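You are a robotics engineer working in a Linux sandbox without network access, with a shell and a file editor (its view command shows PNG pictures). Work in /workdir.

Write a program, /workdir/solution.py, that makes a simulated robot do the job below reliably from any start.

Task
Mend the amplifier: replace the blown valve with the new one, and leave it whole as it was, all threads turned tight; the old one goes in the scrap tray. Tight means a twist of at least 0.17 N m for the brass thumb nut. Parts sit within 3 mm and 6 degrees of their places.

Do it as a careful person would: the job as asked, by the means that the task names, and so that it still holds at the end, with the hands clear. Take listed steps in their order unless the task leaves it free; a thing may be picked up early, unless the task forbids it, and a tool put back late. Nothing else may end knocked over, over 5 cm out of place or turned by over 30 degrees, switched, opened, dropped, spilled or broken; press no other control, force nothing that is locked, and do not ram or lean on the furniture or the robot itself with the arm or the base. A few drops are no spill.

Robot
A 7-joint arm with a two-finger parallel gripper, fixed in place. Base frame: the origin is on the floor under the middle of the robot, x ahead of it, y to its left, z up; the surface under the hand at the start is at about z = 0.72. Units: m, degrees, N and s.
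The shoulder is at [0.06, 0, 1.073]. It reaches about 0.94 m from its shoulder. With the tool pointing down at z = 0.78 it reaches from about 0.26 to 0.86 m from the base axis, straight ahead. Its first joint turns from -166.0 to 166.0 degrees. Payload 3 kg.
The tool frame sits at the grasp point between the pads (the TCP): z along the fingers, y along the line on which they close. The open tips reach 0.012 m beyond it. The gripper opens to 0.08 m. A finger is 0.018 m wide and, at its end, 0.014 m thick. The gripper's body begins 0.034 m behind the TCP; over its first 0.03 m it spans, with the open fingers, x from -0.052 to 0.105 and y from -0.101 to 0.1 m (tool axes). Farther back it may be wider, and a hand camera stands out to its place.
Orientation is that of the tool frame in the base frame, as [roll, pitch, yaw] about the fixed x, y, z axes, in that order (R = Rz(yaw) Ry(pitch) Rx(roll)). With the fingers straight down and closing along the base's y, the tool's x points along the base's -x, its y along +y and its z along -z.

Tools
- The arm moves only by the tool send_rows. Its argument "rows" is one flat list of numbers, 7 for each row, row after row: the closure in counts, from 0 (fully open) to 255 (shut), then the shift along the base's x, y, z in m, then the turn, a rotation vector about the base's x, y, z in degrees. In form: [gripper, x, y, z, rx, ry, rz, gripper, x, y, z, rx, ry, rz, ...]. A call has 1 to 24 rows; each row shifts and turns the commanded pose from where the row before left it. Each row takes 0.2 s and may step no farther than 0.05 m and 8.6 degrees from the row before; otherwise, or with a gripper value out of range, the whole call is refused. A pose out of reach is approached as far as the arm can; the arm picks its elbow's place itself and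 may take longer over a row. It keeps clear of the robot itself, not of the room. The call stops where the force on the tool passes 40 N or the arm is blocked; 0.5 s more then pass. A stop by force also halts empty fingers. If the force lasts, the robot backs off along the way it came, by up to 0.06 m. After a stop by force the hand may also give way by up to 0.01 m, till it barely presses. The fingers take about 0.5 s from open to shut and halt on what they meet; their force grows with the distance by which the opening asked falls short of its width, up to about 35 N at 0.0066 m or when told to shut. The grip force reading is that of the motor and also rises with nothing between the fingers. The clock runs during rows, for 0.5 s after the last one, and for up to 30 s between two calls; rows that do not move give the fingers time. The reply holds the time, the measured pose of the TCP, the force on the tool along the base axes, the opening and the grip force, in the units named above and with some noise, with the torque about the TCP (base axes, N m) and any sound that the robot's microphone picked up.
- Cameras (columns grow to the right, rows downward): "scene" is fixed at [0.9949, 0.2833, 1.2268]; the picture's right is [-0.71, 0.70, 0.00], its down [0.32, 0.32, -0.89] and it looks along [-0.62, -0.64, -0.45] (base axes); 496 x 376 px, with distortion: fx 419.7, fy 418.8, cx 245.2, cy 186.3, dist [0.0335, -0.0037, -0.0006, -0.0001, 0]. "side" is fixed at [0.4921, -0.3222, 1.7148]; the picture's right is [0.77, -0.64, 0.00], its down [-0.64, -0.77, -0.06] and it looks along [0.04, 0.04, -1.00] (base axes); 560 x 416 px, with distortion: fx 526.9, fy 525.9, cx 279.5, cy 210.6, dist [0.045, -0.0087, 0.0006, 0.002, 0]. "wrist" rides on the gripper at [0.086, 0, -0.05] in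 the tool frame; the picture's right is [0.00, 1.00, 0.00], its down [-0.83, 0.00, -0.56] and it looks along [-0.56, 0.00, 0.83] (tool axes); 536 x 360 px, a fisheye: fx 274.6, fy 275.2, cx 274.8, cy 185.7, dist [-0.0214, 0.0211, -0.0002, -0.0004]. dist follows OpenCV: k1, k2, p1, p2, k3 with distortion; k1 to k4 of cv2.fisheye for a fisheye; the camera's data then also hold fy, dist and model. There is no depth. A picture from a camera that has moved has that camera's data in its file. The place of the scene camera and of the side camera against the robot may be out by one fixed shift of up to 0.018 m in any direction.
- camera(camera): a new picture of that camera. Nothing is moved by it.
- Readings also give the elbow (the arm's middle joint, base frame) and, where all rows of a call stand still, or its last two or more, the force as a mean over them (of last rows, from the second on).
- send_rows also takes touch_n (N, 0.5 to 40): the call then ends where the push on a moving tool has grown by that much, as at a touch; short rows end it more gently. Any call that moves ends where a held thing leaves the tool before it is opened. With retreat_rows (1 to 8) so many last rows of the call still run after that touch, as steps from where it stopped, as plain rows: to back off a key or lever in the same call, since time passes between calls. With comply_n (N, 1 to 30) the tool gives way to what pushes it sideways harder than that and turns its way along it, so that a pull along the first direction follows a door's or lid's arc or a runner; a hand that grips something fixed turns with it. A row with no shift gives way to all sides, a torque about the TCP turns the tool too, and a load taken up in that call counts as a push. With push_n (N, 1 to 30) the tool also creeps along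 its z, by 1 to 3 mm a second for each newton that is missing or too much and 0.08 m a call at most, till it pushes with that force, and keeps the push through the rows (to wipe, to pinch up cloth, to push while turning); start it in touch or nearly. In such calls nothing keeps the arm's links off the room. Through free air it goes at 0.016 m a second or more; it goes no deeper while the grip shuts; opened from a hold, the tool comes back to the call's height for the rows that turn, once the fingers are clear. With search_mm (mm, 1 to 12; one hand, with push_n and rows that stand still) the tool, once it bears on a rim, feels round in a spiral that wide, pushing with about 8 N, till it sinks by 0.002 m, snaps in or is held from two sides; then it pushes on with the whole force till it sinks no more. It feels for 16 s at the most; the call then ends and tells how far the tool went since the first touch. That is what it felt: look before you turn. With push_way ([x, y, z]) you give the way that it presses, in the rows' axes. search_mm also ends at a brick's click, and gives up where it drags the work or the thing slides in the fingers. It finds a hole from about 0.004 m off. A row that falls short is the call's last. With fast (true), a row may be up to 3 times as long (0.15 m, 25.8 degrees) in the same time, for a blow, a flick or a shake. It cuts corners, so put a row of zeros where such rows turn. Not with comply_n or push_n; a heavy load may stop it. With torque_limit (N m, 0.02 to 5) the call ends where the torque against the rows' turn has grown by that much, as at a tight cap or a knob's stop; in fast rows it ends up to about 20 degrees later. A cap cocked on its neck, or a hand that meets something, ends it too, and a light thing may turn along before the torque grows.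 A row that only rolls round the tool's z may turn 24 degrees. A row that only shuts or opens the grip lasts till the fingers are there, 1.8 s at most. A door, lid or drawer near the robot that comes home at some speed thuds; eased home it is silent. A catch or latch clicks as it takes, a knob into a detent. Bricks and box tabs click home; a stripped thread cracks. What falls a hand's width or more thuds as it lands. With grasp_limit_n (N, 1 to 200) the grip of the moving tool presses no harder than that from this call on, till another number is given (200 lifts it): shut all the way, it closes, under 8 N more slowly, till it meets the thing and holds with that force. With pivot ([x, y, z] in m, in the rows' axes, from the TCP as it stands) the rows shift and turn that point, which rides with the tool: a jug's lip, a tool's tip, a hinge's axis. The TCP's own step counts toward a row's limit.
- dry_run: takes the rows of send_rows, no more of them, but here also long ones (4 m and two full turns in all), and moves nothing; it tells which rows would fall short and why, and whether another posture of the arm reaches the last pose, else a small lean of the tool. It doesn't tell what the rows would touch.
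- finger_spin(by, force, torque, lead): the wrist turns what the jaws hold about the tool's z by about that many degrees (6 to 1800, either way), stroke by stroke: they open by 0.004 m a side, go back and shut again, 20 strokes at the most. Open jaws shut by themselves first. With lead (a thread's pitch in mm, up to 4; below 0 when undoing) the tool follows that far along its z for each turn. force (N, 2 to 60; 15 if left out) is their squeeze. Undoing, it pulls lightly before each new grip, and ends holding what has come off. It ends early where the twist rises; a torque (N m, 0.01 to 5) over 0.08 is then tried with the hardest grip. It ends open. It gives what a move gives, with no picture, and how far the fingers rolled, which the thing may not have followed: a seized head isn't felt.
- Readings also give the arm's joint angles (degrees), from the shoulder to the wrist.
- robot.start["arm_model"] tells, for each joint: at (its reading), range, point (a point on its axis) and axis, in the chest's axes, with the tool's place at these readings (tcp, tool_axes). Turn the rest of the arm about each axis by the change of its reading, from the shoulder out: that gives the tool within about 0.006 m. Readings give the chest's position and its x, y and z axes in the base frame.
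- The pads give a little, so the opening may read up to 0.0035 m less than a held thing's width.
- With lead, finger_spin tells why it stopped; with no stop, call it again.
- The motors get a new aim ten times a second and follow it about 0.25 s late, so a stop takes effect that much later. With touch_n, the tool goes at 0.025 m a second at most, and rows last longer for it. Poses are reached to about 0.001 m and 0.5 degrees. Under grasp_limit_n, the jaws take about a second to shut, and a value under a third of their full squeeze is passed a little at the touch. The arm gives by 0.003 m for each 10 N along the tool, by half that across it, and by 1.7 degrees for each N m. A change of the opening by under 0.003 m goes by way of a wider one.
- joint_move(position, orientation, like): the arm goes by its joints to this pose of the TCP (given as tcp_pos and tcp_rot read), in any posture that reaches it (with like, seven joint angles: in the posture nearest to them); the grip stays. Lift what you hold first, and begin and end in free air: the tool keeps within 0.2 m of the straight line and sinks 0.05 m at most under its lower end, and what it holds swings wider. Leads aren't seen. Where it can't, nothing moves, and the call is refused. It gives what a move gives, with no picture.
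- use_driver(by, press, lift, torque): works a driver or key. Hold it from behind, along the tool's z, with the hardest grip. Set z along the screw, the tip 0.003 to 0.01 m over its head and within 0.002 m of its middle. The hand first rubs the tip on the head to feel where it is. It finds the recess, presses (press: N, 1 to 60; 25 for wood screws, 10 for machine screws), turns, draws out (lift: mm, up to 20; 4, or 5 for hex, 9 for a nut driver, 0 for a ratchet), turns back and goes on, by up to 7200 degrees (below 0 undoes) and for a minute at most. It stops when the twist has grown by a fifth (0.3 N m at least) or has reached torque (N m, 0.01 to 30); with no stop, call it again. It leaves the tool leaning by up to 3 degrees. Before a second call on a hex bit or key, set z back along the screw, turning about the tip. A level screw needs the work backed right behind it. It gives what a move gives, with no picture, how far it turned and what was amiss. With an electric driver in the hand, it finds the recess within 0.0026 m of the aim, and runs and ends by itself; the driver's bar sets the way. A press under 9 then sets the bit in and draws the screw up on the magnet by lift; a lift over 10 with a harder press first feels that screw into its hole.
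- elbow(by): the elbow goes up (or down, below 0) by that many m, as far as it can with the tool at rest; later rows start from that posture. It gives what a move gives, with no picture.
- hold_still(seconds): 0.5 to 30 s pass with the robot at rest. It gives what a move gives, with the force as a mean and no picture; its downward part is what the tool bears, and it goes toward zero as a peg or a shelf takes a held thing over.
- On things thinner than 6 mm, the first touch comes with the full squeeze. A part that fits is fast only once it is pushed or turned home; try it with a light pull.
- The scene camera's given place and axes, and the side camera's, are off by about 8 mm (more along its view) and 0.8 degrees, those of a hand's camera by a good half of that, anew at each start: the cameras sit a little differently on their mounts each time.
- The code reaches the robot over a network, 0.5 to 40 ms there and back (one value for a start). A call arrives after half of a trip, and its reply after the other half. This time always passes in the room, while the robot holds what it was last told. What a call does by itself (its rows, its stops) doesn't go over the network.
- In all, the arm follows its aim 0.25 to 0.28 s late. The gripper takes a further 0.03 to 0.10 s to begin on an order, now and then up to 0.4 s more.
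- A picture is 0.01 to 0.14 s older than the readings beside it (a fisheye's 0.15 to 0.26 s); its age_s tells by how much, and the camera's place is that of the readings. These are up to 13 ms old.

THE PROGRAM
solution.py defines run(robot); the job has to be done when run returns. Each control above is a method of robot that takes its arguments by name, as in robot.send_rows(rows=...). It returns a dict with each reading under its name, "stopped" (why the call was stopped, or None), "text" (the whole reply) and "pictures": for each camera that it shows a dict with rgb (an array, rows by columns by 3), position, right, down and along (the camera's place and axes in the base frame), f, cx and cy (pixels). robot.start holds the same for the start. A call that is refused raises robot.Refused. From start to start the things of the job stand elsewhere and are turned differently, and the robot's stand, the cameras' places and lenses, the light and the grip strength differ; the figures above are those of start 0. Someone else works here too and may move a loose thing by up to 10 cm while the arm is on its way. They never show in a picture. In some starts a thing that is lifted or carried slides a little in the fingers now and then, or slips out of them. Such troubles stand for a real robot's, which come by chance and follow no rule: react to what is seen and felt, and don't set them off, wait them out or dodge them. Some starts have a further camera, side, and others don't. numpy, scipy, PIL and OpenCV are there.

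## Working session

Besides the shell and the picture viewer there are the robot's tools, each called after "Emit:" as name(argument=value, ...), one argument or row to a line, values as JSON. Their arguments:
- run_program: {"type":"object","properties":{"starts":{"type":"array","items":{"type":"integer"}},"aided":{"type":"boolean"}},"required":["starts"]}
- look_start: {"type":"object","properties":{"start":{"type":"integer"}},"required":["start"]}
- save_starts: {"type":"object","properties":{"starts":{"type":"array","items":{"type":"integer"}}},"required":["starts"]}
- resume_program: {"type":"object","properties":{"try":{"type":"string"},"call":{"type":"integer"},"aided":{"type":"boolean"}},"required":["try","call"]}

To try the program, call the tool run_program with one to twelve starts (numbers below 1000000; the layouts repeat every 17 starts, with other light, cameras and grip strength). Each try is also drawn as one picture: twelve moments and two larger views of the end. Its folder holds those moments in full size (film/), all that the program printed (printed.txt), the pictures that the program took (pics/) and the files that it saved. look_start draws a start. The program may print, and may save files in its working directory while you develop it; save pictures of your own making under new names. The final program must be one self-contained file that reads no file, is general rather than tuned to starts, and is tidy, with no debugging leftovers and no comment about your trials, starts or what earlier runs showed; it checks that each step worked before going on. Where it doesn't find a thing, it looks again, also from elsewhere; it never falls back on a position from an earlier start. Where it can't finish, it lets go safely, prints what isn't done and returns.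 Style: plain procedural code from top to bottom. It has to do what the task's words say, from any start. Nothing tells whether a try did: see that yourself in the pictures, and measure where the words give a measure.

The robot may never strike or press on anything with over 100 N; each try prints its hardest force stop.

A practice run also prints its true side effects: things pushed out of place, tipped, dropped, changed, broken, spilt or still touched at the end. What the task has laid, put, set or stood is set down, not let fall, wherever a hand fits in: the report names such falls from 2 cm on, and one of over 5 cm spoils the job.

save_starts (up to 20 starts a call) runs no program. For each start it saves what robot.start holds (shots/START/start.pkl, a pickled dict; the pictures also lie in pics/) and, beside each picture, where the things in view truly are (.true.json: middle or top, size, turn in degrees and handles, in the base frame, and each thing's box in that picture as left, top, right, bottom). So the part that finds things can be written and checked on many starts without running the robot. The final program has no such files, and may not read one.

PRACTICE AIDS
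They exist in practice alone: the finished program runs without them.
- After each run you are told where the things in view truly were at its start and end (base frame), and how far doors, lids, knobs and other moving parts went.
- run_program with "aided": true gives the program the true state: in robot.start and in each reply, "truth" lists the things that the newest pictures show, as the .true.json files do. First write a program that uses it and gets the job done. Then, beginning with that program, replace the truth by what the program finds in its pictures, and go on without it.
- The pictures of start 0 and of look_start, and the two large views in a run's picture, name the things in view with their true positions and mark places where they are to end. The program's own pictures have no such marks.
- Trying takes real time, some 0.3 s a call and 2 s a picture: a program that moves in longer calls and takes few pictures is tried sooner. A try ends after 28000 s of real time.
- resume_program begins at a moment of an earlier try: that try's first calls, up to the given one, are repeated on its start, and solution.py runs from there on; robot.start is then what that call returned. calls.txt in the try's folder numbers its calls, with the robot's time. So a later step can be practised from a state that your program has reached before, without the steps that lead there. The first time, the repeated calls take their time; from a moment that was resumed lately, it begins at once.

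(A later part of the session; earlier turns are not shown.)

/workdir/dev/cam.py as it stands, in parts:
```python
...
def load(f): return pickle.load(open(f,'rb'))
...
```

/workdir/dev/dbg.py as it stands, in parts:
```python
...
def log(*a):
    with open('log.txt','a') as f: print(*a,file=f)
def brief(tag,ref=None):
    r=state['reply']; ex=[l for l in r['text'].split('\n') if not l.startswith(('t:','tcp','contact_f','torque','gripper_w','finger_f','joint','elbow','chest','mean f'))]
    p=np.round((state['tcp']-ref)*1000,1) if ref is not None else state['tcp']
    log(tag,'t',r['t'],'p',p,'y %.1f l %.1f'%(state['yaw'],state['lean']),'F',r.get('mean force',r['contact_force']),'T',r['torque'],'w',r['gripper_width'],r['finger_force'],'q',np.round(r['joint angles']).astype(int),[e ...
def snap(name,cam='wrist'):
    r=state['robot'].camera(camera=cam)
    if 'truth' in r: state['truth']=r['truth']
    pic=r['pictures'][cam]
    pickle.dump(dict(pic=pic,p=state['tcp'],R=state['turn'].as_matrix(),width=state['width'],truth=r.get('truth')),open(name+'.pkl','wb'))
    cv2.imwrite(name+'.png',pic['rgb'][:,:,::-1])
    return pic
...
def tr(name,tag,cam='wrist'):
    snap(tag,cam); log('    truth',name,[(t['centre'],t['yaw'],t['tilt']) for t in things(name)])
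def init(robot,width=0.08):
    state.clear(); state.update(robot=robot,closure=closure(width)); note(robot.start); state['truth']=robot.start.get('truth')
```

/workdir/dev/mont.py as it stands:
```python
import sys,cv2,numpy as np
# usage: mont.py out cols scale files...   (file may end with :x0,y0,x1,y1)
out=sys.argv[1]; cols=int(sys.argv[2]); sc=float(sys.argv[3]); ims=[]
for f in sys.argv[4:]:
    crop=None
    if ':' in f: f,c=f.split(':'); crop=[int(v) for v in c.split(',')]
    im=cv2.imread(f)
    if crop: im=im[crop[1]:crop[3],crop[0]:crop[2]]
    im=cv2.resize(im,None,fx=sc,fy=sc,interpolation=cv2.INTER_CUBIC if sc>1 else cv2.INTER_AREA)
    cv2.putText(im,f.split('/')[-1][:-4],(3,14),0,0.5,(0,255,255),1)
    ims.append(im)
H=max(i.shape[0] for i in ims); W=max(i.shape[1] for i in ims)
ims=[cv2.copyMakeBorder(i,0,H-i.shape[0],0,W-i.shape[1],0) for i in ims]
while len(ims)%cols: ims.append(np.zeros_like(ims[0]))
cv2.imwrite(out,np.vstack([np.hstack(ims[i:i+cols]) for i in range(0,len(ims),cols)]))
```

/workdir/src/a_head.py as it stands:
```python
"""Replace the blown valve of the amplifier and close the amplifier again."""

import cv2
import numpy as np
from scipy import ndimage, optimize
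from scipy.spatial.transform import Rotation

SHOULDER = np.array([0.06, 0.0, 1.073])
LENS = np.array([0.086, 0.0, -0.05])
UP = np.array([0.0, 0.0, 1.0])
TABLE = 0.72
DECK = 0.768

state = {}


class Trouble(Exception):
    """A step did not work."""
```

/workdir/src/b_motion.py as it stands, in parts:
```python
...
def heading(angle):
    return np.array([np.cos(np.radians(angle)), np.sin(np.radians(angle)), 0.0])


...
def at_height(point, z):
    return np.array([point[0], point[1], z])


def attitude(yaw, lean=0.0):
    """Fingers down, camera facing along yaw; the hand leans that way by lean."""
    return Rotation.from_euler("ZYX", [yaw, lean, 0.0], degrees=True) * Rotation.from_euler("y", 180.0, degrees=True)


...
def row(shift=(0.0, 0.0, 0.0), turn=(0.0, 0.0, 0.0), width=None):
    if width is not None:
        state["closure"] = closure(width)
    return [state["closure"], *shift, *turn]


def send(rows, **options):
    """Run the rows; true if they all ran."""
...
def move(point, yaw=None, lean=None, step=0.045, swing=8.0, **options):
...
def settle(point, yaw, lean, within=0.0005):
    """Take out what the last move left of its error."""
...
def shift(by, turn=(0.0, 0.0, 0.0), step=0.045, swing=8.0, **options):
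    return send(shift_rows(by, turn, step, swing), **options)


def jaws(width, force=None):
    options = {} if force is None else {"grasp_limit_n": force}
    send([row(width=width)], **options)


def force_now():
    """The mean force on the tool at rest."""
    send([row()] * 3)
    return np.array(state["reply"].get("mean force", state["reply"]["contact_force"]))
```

```bash
cd /workdir
cat > dev/e10.py <<'EOF'
def touch_down(depth,force=2.0,step=0.0012):
    return not shift((0,0,-depth),step=step,touch_n=force)
def rack(yaw,cycles,sense,a=0.009,b=0.0036):
    X=heading(yaw)*sense*a; Y=heading(yaw+90)*b; U=UP*sense*0.00008
    rows=[row(width=0.027),row(X-Y)]+[row(-2*X+U),row(2*Y),row(2*X+U),row(-2*Y)]*cycles+[row(Y-X)]
    return send(rows)
def run(robot):
    init(robot); t0=time.time()
    c=np.array([0.5915,-0.238,0]); ayaw=-76
    A=lambda x,y,z: c+x*heading(ayaw)+y*heading(ayaw+90)+z*UP
    for side in (-1,1):
        N=A(side*.106,0,.7865); lean=-22; ym=ayaw+(25 if side<0 else 155)
        back=attitude(ym,lean).apply([0,0,-1])
        row(width=0.036)
        move(at_height(N+0.13*back,0.92),ym,lean)
        move(N+0.025*back,ym,lean); settle(N+0.025*back,ym,lean)
        move(N,ym-5,lean,touch_n=4); settle(N,ym-5,lean); brief('at',N)
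        jaws(0); shift((0,0,0),(0,0,10)); jaws(0.032); 
        for k in range(7):
            settle(N+0.001*min(k,6)*UP,ym,lean,0.0008)
            rack(ym,5,1) ; rack(ym,2,1); brief('rack',N); tr('brass thumb nut','r%d_%d'%(side,k))
        jaws(0.034); settle(N+0.0065*UP,ym,lean)
        jaws(0); shift((0,0,0.003)); force_now(); brief('pull',N)
        shift((0,0,0.010),step=0.003); brief('lifted',N); tr('brass thumb nut','lift%d'%side)
        move(state['tcp']+0.1*back+0.03*UP)
        spot=np.array([0.47,0.02+0.035*side,0]); yw=100
        move(at_height(spot,0.90),yw,lean); move(at_height(spot,0.745),yw,lean); tr('brass thumb nut','carry%d'%side)
        touch_down(0.015); brief('down'); jaws(0.04); shift((0,0,0.05)); tr('brass thumb nut','set%d'%side)
        move(at_height(spot,0.92),0,0)
    log('real',time.time()-t0)
    row(width=0.08)
    move(A(0,0,0.92),ayaw,0); snap('cage0'); move(A(0,0,0.875)); settle(A(0,0,0.875),ayaw,0); snap('cage1'); move(A(0,0,0.84),touch_n=4); settle(A(0,0,0.84),ayaw,0); brief('cage')
    jaws(0); force_now(); brief('gripped'); snap('cage2')
    shift((0,0,0.02),step=0.004); force_now(); brief('up'); shift((0,0,0.08),step=0.015); force_now(); brief('up'); tr('valve cage','cage3'); snap('cage3s','scene')
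    move(A(0,-0.17,0.94)); move(A(0,-0.17,0.80)); touch_down(0.02); brief('down'); jaws(0.08); shift((0,0,0.12)); tr('valve cage','cage4')
    move(A(0,0.02,0.92),ayaw+90,0); snap('open0'); snap('open0s','scene')
    move(A(-0.044,0,0.87),ayaw,0); snap('sh0')
    move(A(-0.044,0,0.87),ayaw+90,0); snap('sh1')
    move(A(-0.044,-0.03,0.85),ayaw+90,-25); snap('sh2')
    move(A(-0.044,0,0.90),ayaw,0)
EOF
cat src/a_head.py src/b_motion.py dev/dbg.py dev/e10.py > solution.py
```

```text
(no output)
```

Emit:
run_program(
  starts=[0],
  aided=true,
)

```text
start 0: the program ran to its end; ended at 240 s after 151 calls; force stops 0; side effects: none; picture: runs/012_start0/film.png
truly, at the start (base frame, m): practice amplifier middle [0.621, -0.231, 0.775], turned -76.0 degrees; valve cage middle [0.592, -0.238, 0.812], turned -76.0 degrees; tall output valve middle [0.593, -0.242, 0.807], turned -76.0 degrees; tall output valve middle [0.602, -0.281, 0.807], turned -76.0 degrees; new valve middle [0.684, -0.026, 0.748], turned -18.0 degrees; valve shield middle [0.581, -0.195, 0.799], turned -76.0 degrees; brass thumb nut middle [0.566, -0.135, 0.777], turned -76.0 degrees; brass thumb nut middle [0.617, -0.341, 0.777], turned -76.0 degrees; blown valve middle [0.581, -0.195, 0.797], turned -76.0 degrees; scrap tray top [0.587, -0.484, 0.724], turned 3.0 degrees
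truly, at the end (base frame, m): practice amplifier middle [0.62, -0.231, 0.775], turned -76.0 degrees; valve cage middle [0.427, -0.279, 0.764], turned -76.0 degrees; tall output valve middle [0.592, -0.242, 0.807], turned -76.0 degrees; tall output valve middle [0.601, -0.281, 0.807], turned -76.0 degrees; new valve middle [0.684, -0.026, 0.748], turned -18.0 degrees; valve shield middle [0.58, -0.196, 0.799], turned -76.0 degrees; brass thumb nut middle [0.47, -0.016, 0.727], turned 99.0 degrees; brass thumb nut middle [0.471, 0.055, 0.727], turned -11.0 degrees; blown valve middle [0.58, -0.196, 0.797], turned -76.0 degrees; scrap tray top [0.587, -0.484, 0.724], turned 3.0 degrees; spare valve holder middle [0.594, -0.016, 0.733], turned -74.0 degrees; scrap tray middle [0.587, -0.484, 0.734], turned 3.0 degrees; boom microphone middle [0.83, -0.47, 1.007], turned 90.0 degrees; pedal leaflet middle [0.954, -0.32, 0.853], turned -90.0 degrees
```

```bash
cd /workdir; d=$(ls -d runs/* | tail -1); grep -v "^rack" $d/log.txt | sed 's/truth brass thumb nut//; s/q \[[^]]*\]//' | cut -c1-150;  python3 dev/mont.py tmp/v.png 3 1 $d/lift-1.png $d/set1.png $d/cage3.png $d/sh0.png $d/sh1.png $d/sh2.png $d/cage2.png $d/open0.png $d/cage4.png
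```

```text
at t 10.1 p [ 0.2  0.1 -0.3] y -55.8 l -22.0 F [0.8, -0.2, 0.0] T [0.02, 0.0, 0.02] w 0.0363 0.0  
     [([0.566, -0.135, 0.778], 109.0, 0), ([0.617, -0.341, 0.777], -76.0, 0)]
     [([0.566, -0.135, 0.78], -88.0, 0), ([0.617, -0.341, 0.777], -76.0, 0)]
     [([0.566, -0.135, 0.781], 48.0, 0), ([0.617, -0.341, 0.777], -76.0, 0)]
     [([0.565, -0.135, 0.783], -124.0, 0), ([0.617, -0.341, 0.777], -76.0, 0)]
     [([0.566, -0.135, 0.783], -142.0, 0), ([0.617, -0.341, 0.777], -76.0, 0)]
     [([0.566, -0.135, 0.783], -101.0, 0), ([0.617, -0.341, 0.777], -76.0, 0)]
     [([0.565, -0.135, 0.783], -56.0, 0), ([0.617, -0.341, 0.777], -76.0, 0)]
pull t 81.2 p [-0.2 -0.2  9.3] y -51.0 l -21.9 F [0.04, -0.2, -0.4] T [0.01, -0.03, 0.0] w 0.0235 35.5  
lifted t 82.5 p [ 0.   0.3 18.9] y -51.0 l -21.9 F [-0.6, -0.5, -0.3] T [0.03, -0.06, 0.02] w 0.0235 35.2  
     [([0.565, -0.134, 0.795], -55.0, 0), ([0.617, -0.341, 0.777], -76.0, 0)]
     [([0.469, -0.015, 0.732], 99.0, 1), ([0.617, -0.341, 0.777], -76.0, 0)]
down t 92.1 p [ 0.4703 -0.0156  0.7387] y 100.0 l -22.1 F [-0.5, 0.4, 0.3] T [0.02, 0.01, 0.0] w 0.0231 35.4  ['stopped in row 7: the force on the too
     [([0.47, -0.016, 0.727], 99.0, 0), ([0.617, -0.341, 0.777], -76.0, 0)]
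at t 106.5 p [ 0.1 -0.  -0.2] y 73.7 l -22.1 F [-0.7, 0.4, 0.2] T [0.01, -0.02, 0.01] w 0.0361 0.0  
     [([0.47, -0.016, 0.727], 99.0, 0), ([0.617, -0.341, 0.779], 120.0, 0)]
     [([0.47, -0.016, 0.727], 99.0, 0), ([0.617, -0.341, 0.78], -65.0, 0)]
     [([0.47, -0.016, 0.727], 99.0, 0), ([0.617, -0.341, 0.782], 120.0, 0)]
     [([0.47, -0.016, 0.727], 99.0, 0), ([0.617, -0.341, 0.783], -21.0, 0)]
     [([0.47, -0.016, 0.727], 99.0, 0), ([0.617, -0.341, 0.783], -177.0, 0)]
     [([0.47, -0.016, 0.727], 99.0, 0), ([0.617, -0.341, 0.783], -18.0, 0)]
     [([0.47, -0.016, 0.727], 99.0, 0), ([0.616, -0.341, 0.783], -33.0, 0)]
pull t 183.5 p [-0.   0.5  9.3] y 79.0 l -21.8 F [-0.87, -0.23, -0.58] T [-0.03, -0.01, 0.0] w 0.0234 34.7  
lifted t 184.8 p [ 0.4  0.9 19.5] y 79.0 l -21.8 F [0.8, 0.7, 0.4] T [-0.03, 0.0, 0.01] w 0.0234 35.6  
     [([0.47, -0.016, 0.727], 99.0, 0), ([0.617, -0.341, 0.796], -32.0, 0)]
     [([0.47, -0.016, 0.727], 99.0, 0), ([0.47, 0.056, 0.736], -11.0, 0)]
down t 193.2 p [0.4706 0.0555 0.7366] y 99.9 l -21.8 F [-0.3, -0.4, -0.4] T [-0.02, 0.01, -0.04] w 0.0234 34.9  ['stopped in row 9: the force on the t
     [([0.47, -0.016, 0.727], 99.0, 0), ([0.471, 0.055, 0.727], -11.0, 0)]
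real 273.35726857185364
cage t 209.3 p [ 0.5917 -0.238   0.8396] y -76.3 l -0.1 F [-0.6, 0.4, 0.9] T [0.02, 0.03, 0.02] w 0.0802 0.0  
gripped t 212.0 p [ 0.5915 -0.238   0.8394] y -75.8 l -0.1 F [-0.5, -0.01, 0.22] T [0.27, 0.04, 0.08] w 0.0517 34.8  
up t 214.8 p [ 0.5919 -0.2378  0.859 ] y -75.7 l -0.1 F [-0.24, 0.1, -1.68] T [0.04, -0.02, -0.01] w 0.0517 35.0  
up t 217.7 p [ 0.5918 -0.2384  0.9395] y -75.7 l -0.1 F [-0.03, -0.12, -1.97] T [-0.01, 0.0, -0.03] w 0.0517 34.4  
    truth valve cage [([0.592, -0.237, 0.912], -76.0, 0)]
down t 223.2 p [ 0.427  -0.2804  0.792 ] y -76.1 l 0.2 F [0.2, 0.4, -1.8] T [0.04, 0.02, -0.02] w 0.0517 34.8  ['stopped in row 9: the force on the to
    truth valve cage [([0.427, -0.279, 0.764], -76.0, 0)]
```

View /workdir/tmp/v.png

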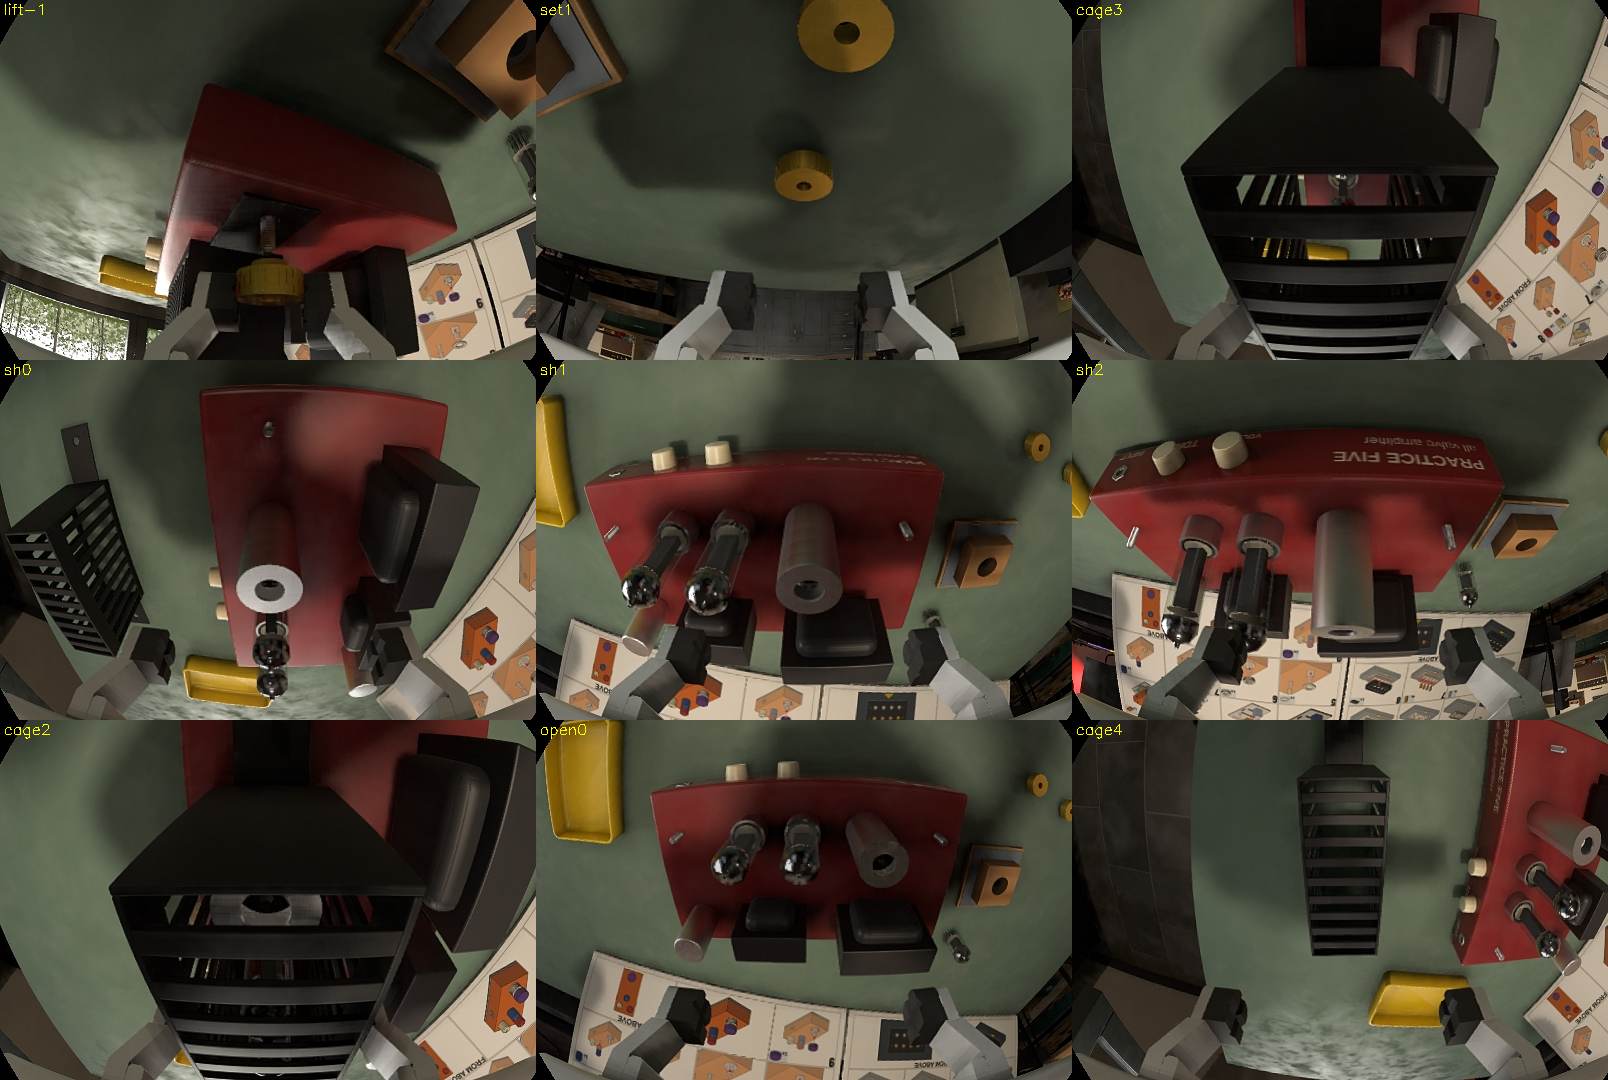

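```bash
cd /workdir; echo ------; cat src/a_head.py; echo ------; cat src/b_motion.py; echo ------; cat dev/dbg.py
```

```text
------
"""Replace the blown valve of the amplifier and close the amplifier again."""

import cv2
import numpy as np
from scipy import ndimage, optimize
from scipy.spatial.transform import Rotation

SHOULDER = np.array([0.06, 0.0, 1.073])
LENS = np.array([0.086, 0.0, -0.05])
UP = np.array([0.0, 0.0, 1.0])
TABLE = 0.72
DECK = 0.768

state = {}


class Trouble(Exception):
    """A step did not work."""


------
# ---------------------------------------------------------------- moving the arm

def wrap(angle, around=0.0):
    return (angle - around + 180.0) % 360.0 - 180.0 + around


def heading(angle):
    return np.array([np.cos(np.radians(angle)), np.sin(np.radians(angle)), 0.0])


def direction(vector):
    return np.degrees(np.arctan2(vector[1], vector[0]))


def at_height(point, z):
    return np.array([point[0], point[1], z])


def attitude(yaw, lean=0.0):
    """Fingers down, camera facing along yaw; the hand leans that way by lean."""
    return Rotation.from_euler("ZYX", [yaw, lean, 0.0], degrees=True) * Rotation.from_euler("y", 180.0, degrees=True)


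def wrist_yaw(point, yaw):
    """The same yaw, written so that it lies in the range of the last joint."""
    return wrap(yaw, direction(point - SHOULDER) + 45.0)


def wrist_room(point, yaw):
    """Degrees left to the nearer stop of the last joint."""
    return 164.0 - abs(wrap(yaw - direction(point - SHOULDER) - 45.0))


def reach_room(point, yaw, lean):
    """Metres left till the arm is stretched."""
    back = attitude(yaw, lean).apply([0.0, 0.0, -1.0])
    wrist = point + 0.207 * back - SHOULDER
    along = wrist @ back
    return 0.716 - np.hypot(along, np.linalg.norm(wrist - along * back) - 0.088)


def note(reply):
    turn = Rotation.from_euler("xyz", reply["tcp_rot"], degrees=True)
    yaw = direction(turn.apply([0.0, 1.0, 0.0])) - 90.0
    back = turn.apply([0.0, 0.0, -1.0])
    state.update(reply=reply, tcp=np.array(reply["tcp_pos"]), turn=turn, width=reply["gripper_width"])
    state["yaw"] = wrap(yaw, state.get("yaw", wrist_yaw(state["tcp"], yaw)))
    state["lean"] = np.degrees(np.arctan2(back @ heading(yaw), back[2]))
    return reply


def closure(width):
    return float(np.clip(255.0 * (1.0 - width / 0.08), 0.0, 255.0))


def row(shift=(0.0, 0.0, 0.0), turn=(0.0, 0.0, 0.0), width=None):
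    if width is not None:
        state["closure"] = closure(width)
    return [state["closure"], *shift, *turn]


def send(rows, **options):
    """Run the rows; true if they all ran."""
    for first in range(0, len(rows), 24):
        reply = note(state["robot"].send_rows(rows=[float(v) for r in rows[first:first + 24] for v in r], **options))
        if reply["stopped"] or "out of reach" in reply["text"]:
            return False
    return True


def path_rows(poses, step=0.045, swing=8.0):
    """Rows that lead from the present pose through poses given as (point, yaw, lean)."""
    rows = []
    point, yaw, lean, turn = state["tcp"], state["yaw"], state["lean"], state["turn"]
    for goal, goal_yaw, goal_lean in poses:
        count = int(max(1, np.ceil(np.linalg.norm(goal - point) / step),
                        np.ceil(np.hypot(goal_yaw - yaw, goal_lean - lean) / swing)))
        slip = (turn * attitude(yaw, lean).inv()).as_rotvec()
        for part in np.arange(1, count + 1) / count:
            after = Rotation.from_rotvec(slip * (1 - part)) * attitude(yaw + part * (goal_yaw - yaw), lean + part * (goal_lean - lean))
            change = (after * turn.inv()).as_rotvec(degrees=True)
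            rows.append(row((goal - point) / count, change * min(1.0, 8.55 / (np.linalg.norm(change) + 1e-9))))
            turn = after
        point, yaw, lean = goal, goal_yaw, goal_lean
    return rows


def move(point, yaw=None, lean=None, step=0.045, swing=8.0, **options):
    yaw = state["yaw"] if yaw is None else yaw
    lean = state["lean"] if lean is None else lean
    goal_yaw = wrap(yaw, state["yaw"]) if abs(wrap(yaw - state["yaw"])) < 30.0 else wrist_yaw(point, yaw)
    done = send(path_rows([(point, goal_yaw, lean)], step, swing) + [row()], **options)
    state["yaw"] = wrap(state["yaw"], goal_yaw if done else wrist_yaw(state["tcp"], state["yaw"]))
    return done


def settle(point, yaw, lean, within=0.0005):
    """Take out what the last move left of its error."""
    for _ in range(4):
        angle = (attitude(yaw, lean) * state["turn"].inv()).as_rotvec(degrees=True)
        if np.linalg.norm(point - state["tcp"]) < within and np.linalg.norm(angle) < 0.4:
            return
        gain = 1.0 if np.linalg.norm(point - state["tcp"]) > 0.0015 else 0.7
        send(shift_rows(gain * (point - state["tcp"]), gain * angle) + [row()])


def shift_rows(shift, turn=(0.0, 0.0, 0.0), step=0.045, swing=8.0):
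    count = int(max(1, np.ceil(np.linalg.norm(shift) / step), np.ceil(np.linalg.norm(turn) / swing)))
    return [row(np.asarray(shift) / count, np.asarray(turn) / count)] * count


def shift(by, turn=(0.0, 0.0, 0.0), step=0.045, swing=8.0, **options):
    return send(shift_rows(by, turn, step, swing), **options)


def jaws(width, force=None):
    options = {} if force is None else {"grasp_limit_n": force}
    send([row(width=width)], **options)


def force_now():
    """The mean force on the tool at rest."""
    send([row()] * 3)
    return np.array(state["reply"].get("mean force", state["reply"]["contact_force"]))


------
# ---------------------------------------------------------------- dev only
import pickle, time
def log(*a):
    with open('log.txt','a') as f: print(*a,file=f)
def brief(tag,ref=None):
    r=state['reply']; ex=[l for l in r['text'].split('\n') if not l.startswith(('t:','tcp','contact_f','torque','gripper_w','finger_f','joint','elbow','chest','mean f'))]
    p=np.round((state['tcp']-ref)*1000,1) if ref is not None else state['tcp']
    log(tag,'t',r['t'],'p',p,'y %.1f l %.1f'%(state['yaw'],state['lean']),'F',r.get('mean force',r['contact_force']),'T',r['torque'],'w',r['gripper_width'],r['finger_force'],'q',np.round(r['joint angles']).astype(int),[e[:90] for e in ex] or '')
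def snap(name,cam='wrist'):
    r=state['robot'].camera(camera=cam)
    if 'truth' in r: state['truth']=r['truth']
    pic=r['pictures'][cam]
    pickle.dump(dict(pic=pic,p=state['tcp'],R=state['turn'].as_matrix(),width=state['width'],truth=r.get('truth')),open(name+'.pkl','wb'))
    cv2.imwrite(name+'.png',pic['rgb'][:,:,::-1])
    return pic
def things(name,truth=None):
    return [x for x in (truth or state['truth']) if x['name']==name]
def tr(name,tag,cam='wrist'):
    snap(tag,cam); log('    truth',name,[(t['centre'],t['yaw'],t['tilt']) for t in things(name)])
def init(robot,width=0.08):
    state.clear(); state.update(robot=robot,closure=closure(width)); note(robot.start); state['truth']=robot.start.get('truth')
```

```bash
cd /workdir; cat dev/e10.py; echo ------; cat dev/cam.py; echo ------; cat dev/lay.py; echo -----; cat dev/mont.py; ls runs; ls runs/012_start0 | head -80
```

```text
def touch_down(depth,force=2.0,step=0.0012):
    return not shift((0,0,-depth),step=step,touch_n=force)
def rack(yaw,cycles,sense,a=0.009,b=0.0036):
    X=heading(yaw)*sense*a; Y=heading(yaw+90)*b; U=UP*sense*0.00008
    rows=[row(width=0.027),row(X-Y)]+[row(-2*X+U),row(2*Y),row(2*X+U),row(-2*Y)]*cycles+[row(Y-X)]
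    return send(rows)
def run(robot):
    init(robot); t0=time.time()
    c=np.array([0.5915,-0.238,0]); ayaw=-76
    A=lambda x,y,z: c+x*heading(ayaw)+y*heading(ayaw+90)+z*UP
    for side in (-1,1):
        N=A(side*.106,0,.7865); lean=-22; ym=ayaw+(25 if side<0 else 155)
        back=attitude(ym,lean).apply([0,0,-1])
        row(width=0.036)
        move(at_height(N+0.13*back,0.92),ym,lean)
        move(N+0.025*back,ym,lean); settle(N+0.025*back,ym,lean)
        move(N,ym-5,lean,touch_n=4); settle(N,ym-5,lean); brief('at',N)
        jaws(0); shift((0,0,0),(0,0,10)); jaws(0.032); 
        for k in range(7):
            settle(N+0.001*min(k,6)*UP,ym,lean,0.0008)
            rack(ym,5,1) ; rack(ym,2,1); brief('rack',N); tr('brass thumb nut','r%d_%d'%(side,k))
        jaws(0.034); settle(N+0.0065*UP,ym,lean)
        jaws(0); shift((0,0,0.003)); force_now(); brief('pull',N)
        shift((0,0,0.010),step=0.003); brief('lifted',N); tr('brass thumb nut','lift%d'%side)
        move(state['tcp']+0.1*back+0.03*UP)
        spot=np.array([0.47,0.02+0.035*side,0]); yw=100
        move(at_height(spot,0.90),yw,lean); move(at_height(spot,0.745),yw,lean); tr('brass thumb nut','carry%d'%side)
        touch_down(0.015); brief('down'); jaws(0.04); shift((0,0,0.05)); tr('brass thumb nut','set%d'%side)
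        move(at_height(spot,0.92),0,0)
    log('real',time.time()-t0)
    row(width=0.08)
    move(A(0,0,0.92),ayaw,0); snap('cage0'); move(A(0,0,0.875)); settle(A(0,0,0.875),ayaw,0); snap('cage1'); move(A(0,0,0.84),touch_n=4); settle(A(0,0,0.84),ayaw,0); brief('cage')
    jaws(0); force_now(); brief('gripped'); snap('cage2')
    shift((0,0,0.02),step=0.004); force_now(); brief('up'); shift((0,0,0.08),step=0.015); force_now(); brief('up'); tr('valve cage','cage3'); snap('cage3s','scene')
    move(A(0,-0.17,0.94)); move(A(0,-0.17,0.80)); touch_down(0.02); brief('down'); jaws(0.08); shift((0,0,0.12)); tr('valve cage','cage4')
    move(A(0,0.02,0.92),ayaw+90,0); snap('open0'); snap('open0s','scene')
    move(A(-0.044,0,0.87),ayaw,0); snap('sh0')
    move(A(-0.044,0,0.87),ayaw+90,0); snap('sh1')
    move(A(-0.044,-0.03,0.85),ayaw+90,-25); snap('sh2')
    move(A(-0.044,0,0.90),ayaw,0)
------
import numpy as np, cv2, pickle, json
from scipy.spatial.transform import Rotation as Rot
from scipy.optimize import least_squares
def axes(pic):
    M=np.array([pic['right'],pic['down'],pic['along']],float).T
    u,_,vt=np.linalg.svd(M); return u@vt
def corrected(pic,e=None):
    C=np.array(pic['position'],float); M=axes(pic)
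    if e is not None:
        C=C+M@e[:3]; M=M@Rot.from_rotvec(e[3:6]).as_matrix()
    return C,M
def project(pic,P,e=None):
    C,M=corrected(pic,e); q=(np.asarray(P,float)-C)@M; k=pic['dist']
    if pic['model']=='fisheye':
        r=np.hypot(q[...,0],q[...,1])+1e-12; t=np.arctan2(r,q[...,2]); t2=t*t
        s=t*(1+t2*(k[0]+t2*(k[1]+t2*(k[2]+t2*k[3]))))/r
        x,y=q[...,0]*s,q[...,1]*s
    else:
        a,b=q[...,0]/q[...,2],q[...,1]/q[...,2]; r2=a*a+b*b; s=1+k[0]*r2+k[1]*r2*r2+k[4]*r2**3
        x=a*s+2*k[2]*a*b+k[3]*(r2+2*a*a); y=b*s+k[2]*(r2+2*b*b)+2*k[3]*a*b
    return np.stack([pic['f']*x+pic['cx'],pic['fy']*y+pic['cy']],-1)
def rays(pic,uv,e=None):
    C,M=corrected(pic,e); uv=np.asarray(uv,float); k=pic['dist']
    x=(uv[...,0]-pic['cx'])/pic['f']; y=(uv[...,1]-pic['cy'])/pic['fy']; r=np.hypot(x,y)+1e-12
    if pic['model']=='fisheye':
        t=r.copy()
        for _ in range(8):
            t2=t*t; t=r/(1+t2*(k[0]+t2*(k[1]+t2*(k[2]+t2*k[3]))))
        d=np.stack([x/r*np.sin(t),y/r*np.sin(t),np.cos(t)],-1)
    else:
        a,b=x.copy(),y.copy()
        for _ in range(8):
            r2=a*a+b*b; s=1+k[0]*r2+k[1]*r2*r2
            a,b=(x-2*k[2]*a*b-k[3]*(r2+2*a*a))/s,(y-k[2]*(r2+2*b*b)-2*k[3]*a*b)/s
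        d=np.stack([a,b,np.ones_like(a)],-1); d/=np.linalg.norm(d,axis=-1,keepdims=True)
    return C,d@M.T
def onplane(pic,uv,z,e=None):
    C,d=rays(pic,uv,e); return C+d*((z-C[2])/d[...,2:3])
def ortho(pic,c,yaw,z,x0,x1,y0,y1,res,e=None):
    xs=np.arange(x0,x1,res); ys=np.arange(y1,y0,-res); X,Y=np.meshgrid(xs,ys)
    a=np.radians(yaw); P=np.stack([c[0]+X*np.cos(a)-Y*np.sin(a),c[1]+X*np.sin(a)+Y*np.cos(a),np.full_like(X,z)],-1)
    uv=project(pic,P,e).astype(np.float32)
    return cv2.remap(pic['rgb'],uv[...,0],uv[...,1],cv2.INTER_CUBIC)
def load(f): return pickle.load(open(f,'rb'))
def gam(im,g=0.55): return (255*(im/255.)**g).astype(np.uint8)
------
import json,glob,numpy as np,pickle
def layout(s):
    T={}
    for f in sorted(glob.glob(f'/workdir/shots/{s}/pics/*.true.json')):
        for t in json.load(open(f))['things']:
            T.setdefault(t['name'],[])
            if all(t.get('centre',t.get('top'))!=u.get('centre',u.get('top')) for u in T[t['name']]): T[t['name']].append(t)
    return T
-----
import sys,cv2,numpy as np
# usage: mont.py out cols scale files...   (file may end with :x0,y0,x1,y1)
out=sys.argv[1]; cols=int(sys.argv[2]); sc=float(sys.argv[3]); ims=[]
for f in sys.argv[4:]:
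    crop=None
    if ':' in f: f,c=f.split(':'); crop=[int(v) for v in c.split(',')]
    im=cv2.imread(f)
    if crop: im=im[crop[1]:crop[3],crop[0]:crop[2]]
    im=cv2.resize(im,None,fx=sc,fy=sc,interpolation=cv2.INTER_CUBIC if sc>1 else cv2.INTER_AREA)
    cv2.putText(im,f.split('/')[-1][:-4],(3,14),0,0.5,(0,255,255),1)
    ims.append(im)
H=max(i.shape[0] for i in ims); W=max(i.shape[1] for i in ims)
ims=[cv2.copyMakeBorder(i,0,H-i.shape[0],0,W-i.shape[1],0) for i in ims]
while len(ims)%cols: ims.append(np.zeros_like(ims[0]))
cv2.imwrite(out,np.vstack([np.hstack(ims[i:i+cols]) for i in range(0,len(ims),cols)]))
002_start0
003_start0
004_start0
005_start0
006_start0
007_start0
008_start1
008_start13
008_start14
008_start15
008_start5
008_start7
009_start0
009_start1
009_start11
009_start15
010_start0
011_start0
012_start0
cage0.pkl
cage0.png
cage1.pkl
cage1.png
cage2.pkl
cage2.png
cage3.pkl
cage3.png
cage3s.pkl
cage3s.png
cage4.pkl
cage4.png
calls.txt
carry-1.pkl
carry-1.png
carry1.pkl
carry1.png
film
film.png
lift-1.pkl
lift-1.png
lift1.pkl
lift1.png
log.txt
open0.pkl
open0.png
open0s.pkl
open0s.png
pics
printed.txt
r-1_0.pkl
r-1_0.png
r-1_1.pkl
r-1_1.png
r-1_2.pkl
r-1_2.png
r-1_3.pkl
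r-1_3.png
r-1_4.pkl
r-1_4.png
r-1_5.pkl
r-1_5.png
r-1_6.pkl
r-1_6.png
r1_0.pkl
r1_0.png
r1_1.pkl
r1_1.png
r1_2.pkl
r1_2.png
r1_3.pkl
r1_3.png
r1_4.pkl
r1_4.png
r1_5.pkl
r1_5.png
r1_6.pkl
r1_6.png
set-1.pkl
set-1.png
set1.pkl
set1.png
sh0.pkl
sh0.png
sh1.pkl
sh1.png
sh2.pkl
sh2.png
solution.py
```

```bash
cd /workdir; python dev/mont.py /tmp/m.png 2 1.5 runs/012_start0/sh0.png runs/012_start0/sh1.png runs/012_start0/sh2.png runs/012_start0/open0.png; python -c "
import pickle
d=pickle.load(open('runs/012_start0/sh0.pkl','rb'))
for t in d['truth']: print(t)
"; cat dev/e8.py | head -40
```

```text
{'name': 'practice amplifier', 'centre': [0.62, -0.231, 0.775], 'size': [0.26, 0.162, 0.11], 'yaw': -76.0, 'tilt': 0, 'foot_top_z': [0.72, 0.83]}
{'name': 'valve cage', 'centre': [0.427, -0.279, 0.764], 'size': [0.24, 0.052, 0.088], 'yaw': -76.0, 'tilt': 0, 'foot_top_z': [0.72, 0.808]}
{'name': 'tall output valve', 'centre': [0.592, -0.242, 0.807], 'size': [0.022, 0.022, 0.076], 'yaw': -76.0, 'tilt': 0, 'foot_top_z': [0.769, 0.845]}
{'name': 'tall output valve', 'centre': [0.601, -0.281, 0.807], 'size': [0.022, 0.022, 0.076], 'yaw': -76.0, 'tilt': 0, 'foot_top_z': [0.769, 0.845]}
{'name': 'new valve', 'centre': [0.684, -0.026, 0.748], 'size': [0.022, 0.022, 0.056], 'yaw': -18.0, 'tilt': 0, 'foot_top_z': [0.72, 0.776]}
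{'name': 'valve shield', 'centre': [0.58, -0.196, 0.799], 'size': [0.031, 0.03, 0.062], 'yaw': -76.0, 'tilt': 0, 'foot_top_z': [0.768, 0.83]}
{'name': 'brass thumb nut', 'centre': [0.47, -0.016, 0.727], 'size': [0.025, 0.024, 0.014], 'yaw': 99.0, 'tilt': 0, 'foot_top_z': [0.72, 0.734]}
{'name': 'brass thumb nut', 'centre': [0.471, 0.055, 0.727], 'size': [0.025, 0.024, 0.014], 'yaw': -11.0, 'tilt': 0, 'foot_top_z': [0.72, 0.734]}
{'name': 'blown valve', 'centre': [0.58, -0.196, 0.797], 'size': [0.022, 0.022, 0.056], 'yaw': -76.0, 'tilt': 0, 'foot_top_z': [0.769, 0.825]}
{'name': 'scrap tray', 'top': [0.587, -0.484, 0.724], 'size': [0.122, 0.092], 'yaw': 3.0}
{'name': 'spare valve holder', 'centre': [0.594, -0.016, 0.733], 'size': [0.08, 0.08, 0.026], 'yaw': -74.0, 'tilt': 0, 'foot_top_z': [0.72, 0.746]}
{'name': 'scrap tray', 'centre': [0.587, -0.484, 0.734], 'size': [0.13, 0.1, 0.028], 'yaw': 3.0, 'tilt': 0, 'foot_top_z': [0.72, 0.748]}
{'name': 'pedal leaflet', 'centre': [0.954, -0.32, 0.853], 'size': [0.42, 0.193, 0.265], 'yaw': -90.0, 'tilt': 0, 'foot_top_z': [0.72, 0.985]}
{'name': 'boom microphone', 'centre': [0.83, -0.47, 1.007], 'size': [0.046, 0.046, 0.125], 'yaw': 90.0, 'tilt': 180, 'foot_top_z': [0.945, 1.07]}
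def nut_plan(N,ayaw,side):
    best=None
    for lean,lo,hi in ((-20,3,46),(37,0,60),(45,0,68),(55,0,74)):
        psi=np.arange(lo,hi+1); out=ayaw+(180+psi if side<0 else -psi); yaws=out+(180 if lean<0 else 0)
        ok=np.array([reach_room(N,y,lean)>0.006 and wrist_room(N,y)>12 for y in yaws])
        lab,n=ndimage.label(ok)
        for i in range(1,n+1):
            y=yaws[lab==i]; score=np.ptp(y)-(0 if lean<0 else 0.6*lean)
            if best is None or score>best[0]: best=(score,lean,y.min(),y.max())
    return best[1:]
def run(robot):
    init(robot); t0=time.time()
    nuts=[np.array(t['centre']) for t in things('brass thumb nut')]
    cage=things('valve cage')[0]; ayaw=cage['yaw']; c=at_height((nuts[0]+nuts[1]+cage['centre'])/3,0)
    A=lambda x,y,z: c+x*heading(ayaw)+y*heading(ayaw+90)+z*UP
    for side in (-1,1):
        N=A(side*.106,0,.787); lean,y0,y1=nut_plan(N,ayaw,side); log('plan',side,lean,y0,y1)
        ym=(y0+y1)/2; back=attitude(ym,lean).apply([0,0,-1]); span=y1-y0
        row(width=0.036)
        move(at_height(N+0.13*back,0.92),ym,lean); brief('above')
        move(N+0.025*back,ym,lean); settle(N+0.025*back,ym,lean)
        move(N,ym,lean,touch_n=4); move(N,y0,lean); settle(N,y0,lean); brief('at',N)
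        if side<0:
            jaws(0); 
            for i in range(8): shift((0,0,0),(0,0,2)); brief('loosen',N)
            tr('brass thumb nut','lo')
            for i in range(14):
                shift((0,0,0),(0,0,-2)); brief('tighten',N)
                if state['reply']['torque'][2]>0.36: break
            tr('brass thumb nut','ti')
            jaws(0.032); move(N,y0,lean); settle(N,y0,lean)
        turned=0; n=int(np.ceil(span/12)); m=int(np.ceil(span/17))
        while turned<2800:
            rise=span/360*0.001
            pull=0.0012 if turned>1900 else 0
            ok=send([row(width=0)]+[row((0,0,(rise+pull)/n),(0,0,span/n))]*n+[row()]*(3 if pull else 1),fast=True); turned+=span
            brief('turn %d'%turned,N)
            if pull and state['reply']['mean force'][2]>-2:
                shift((0,0,0.003)); F=force_now(); brief('pull',N)
                if F[2]>-3: break
```

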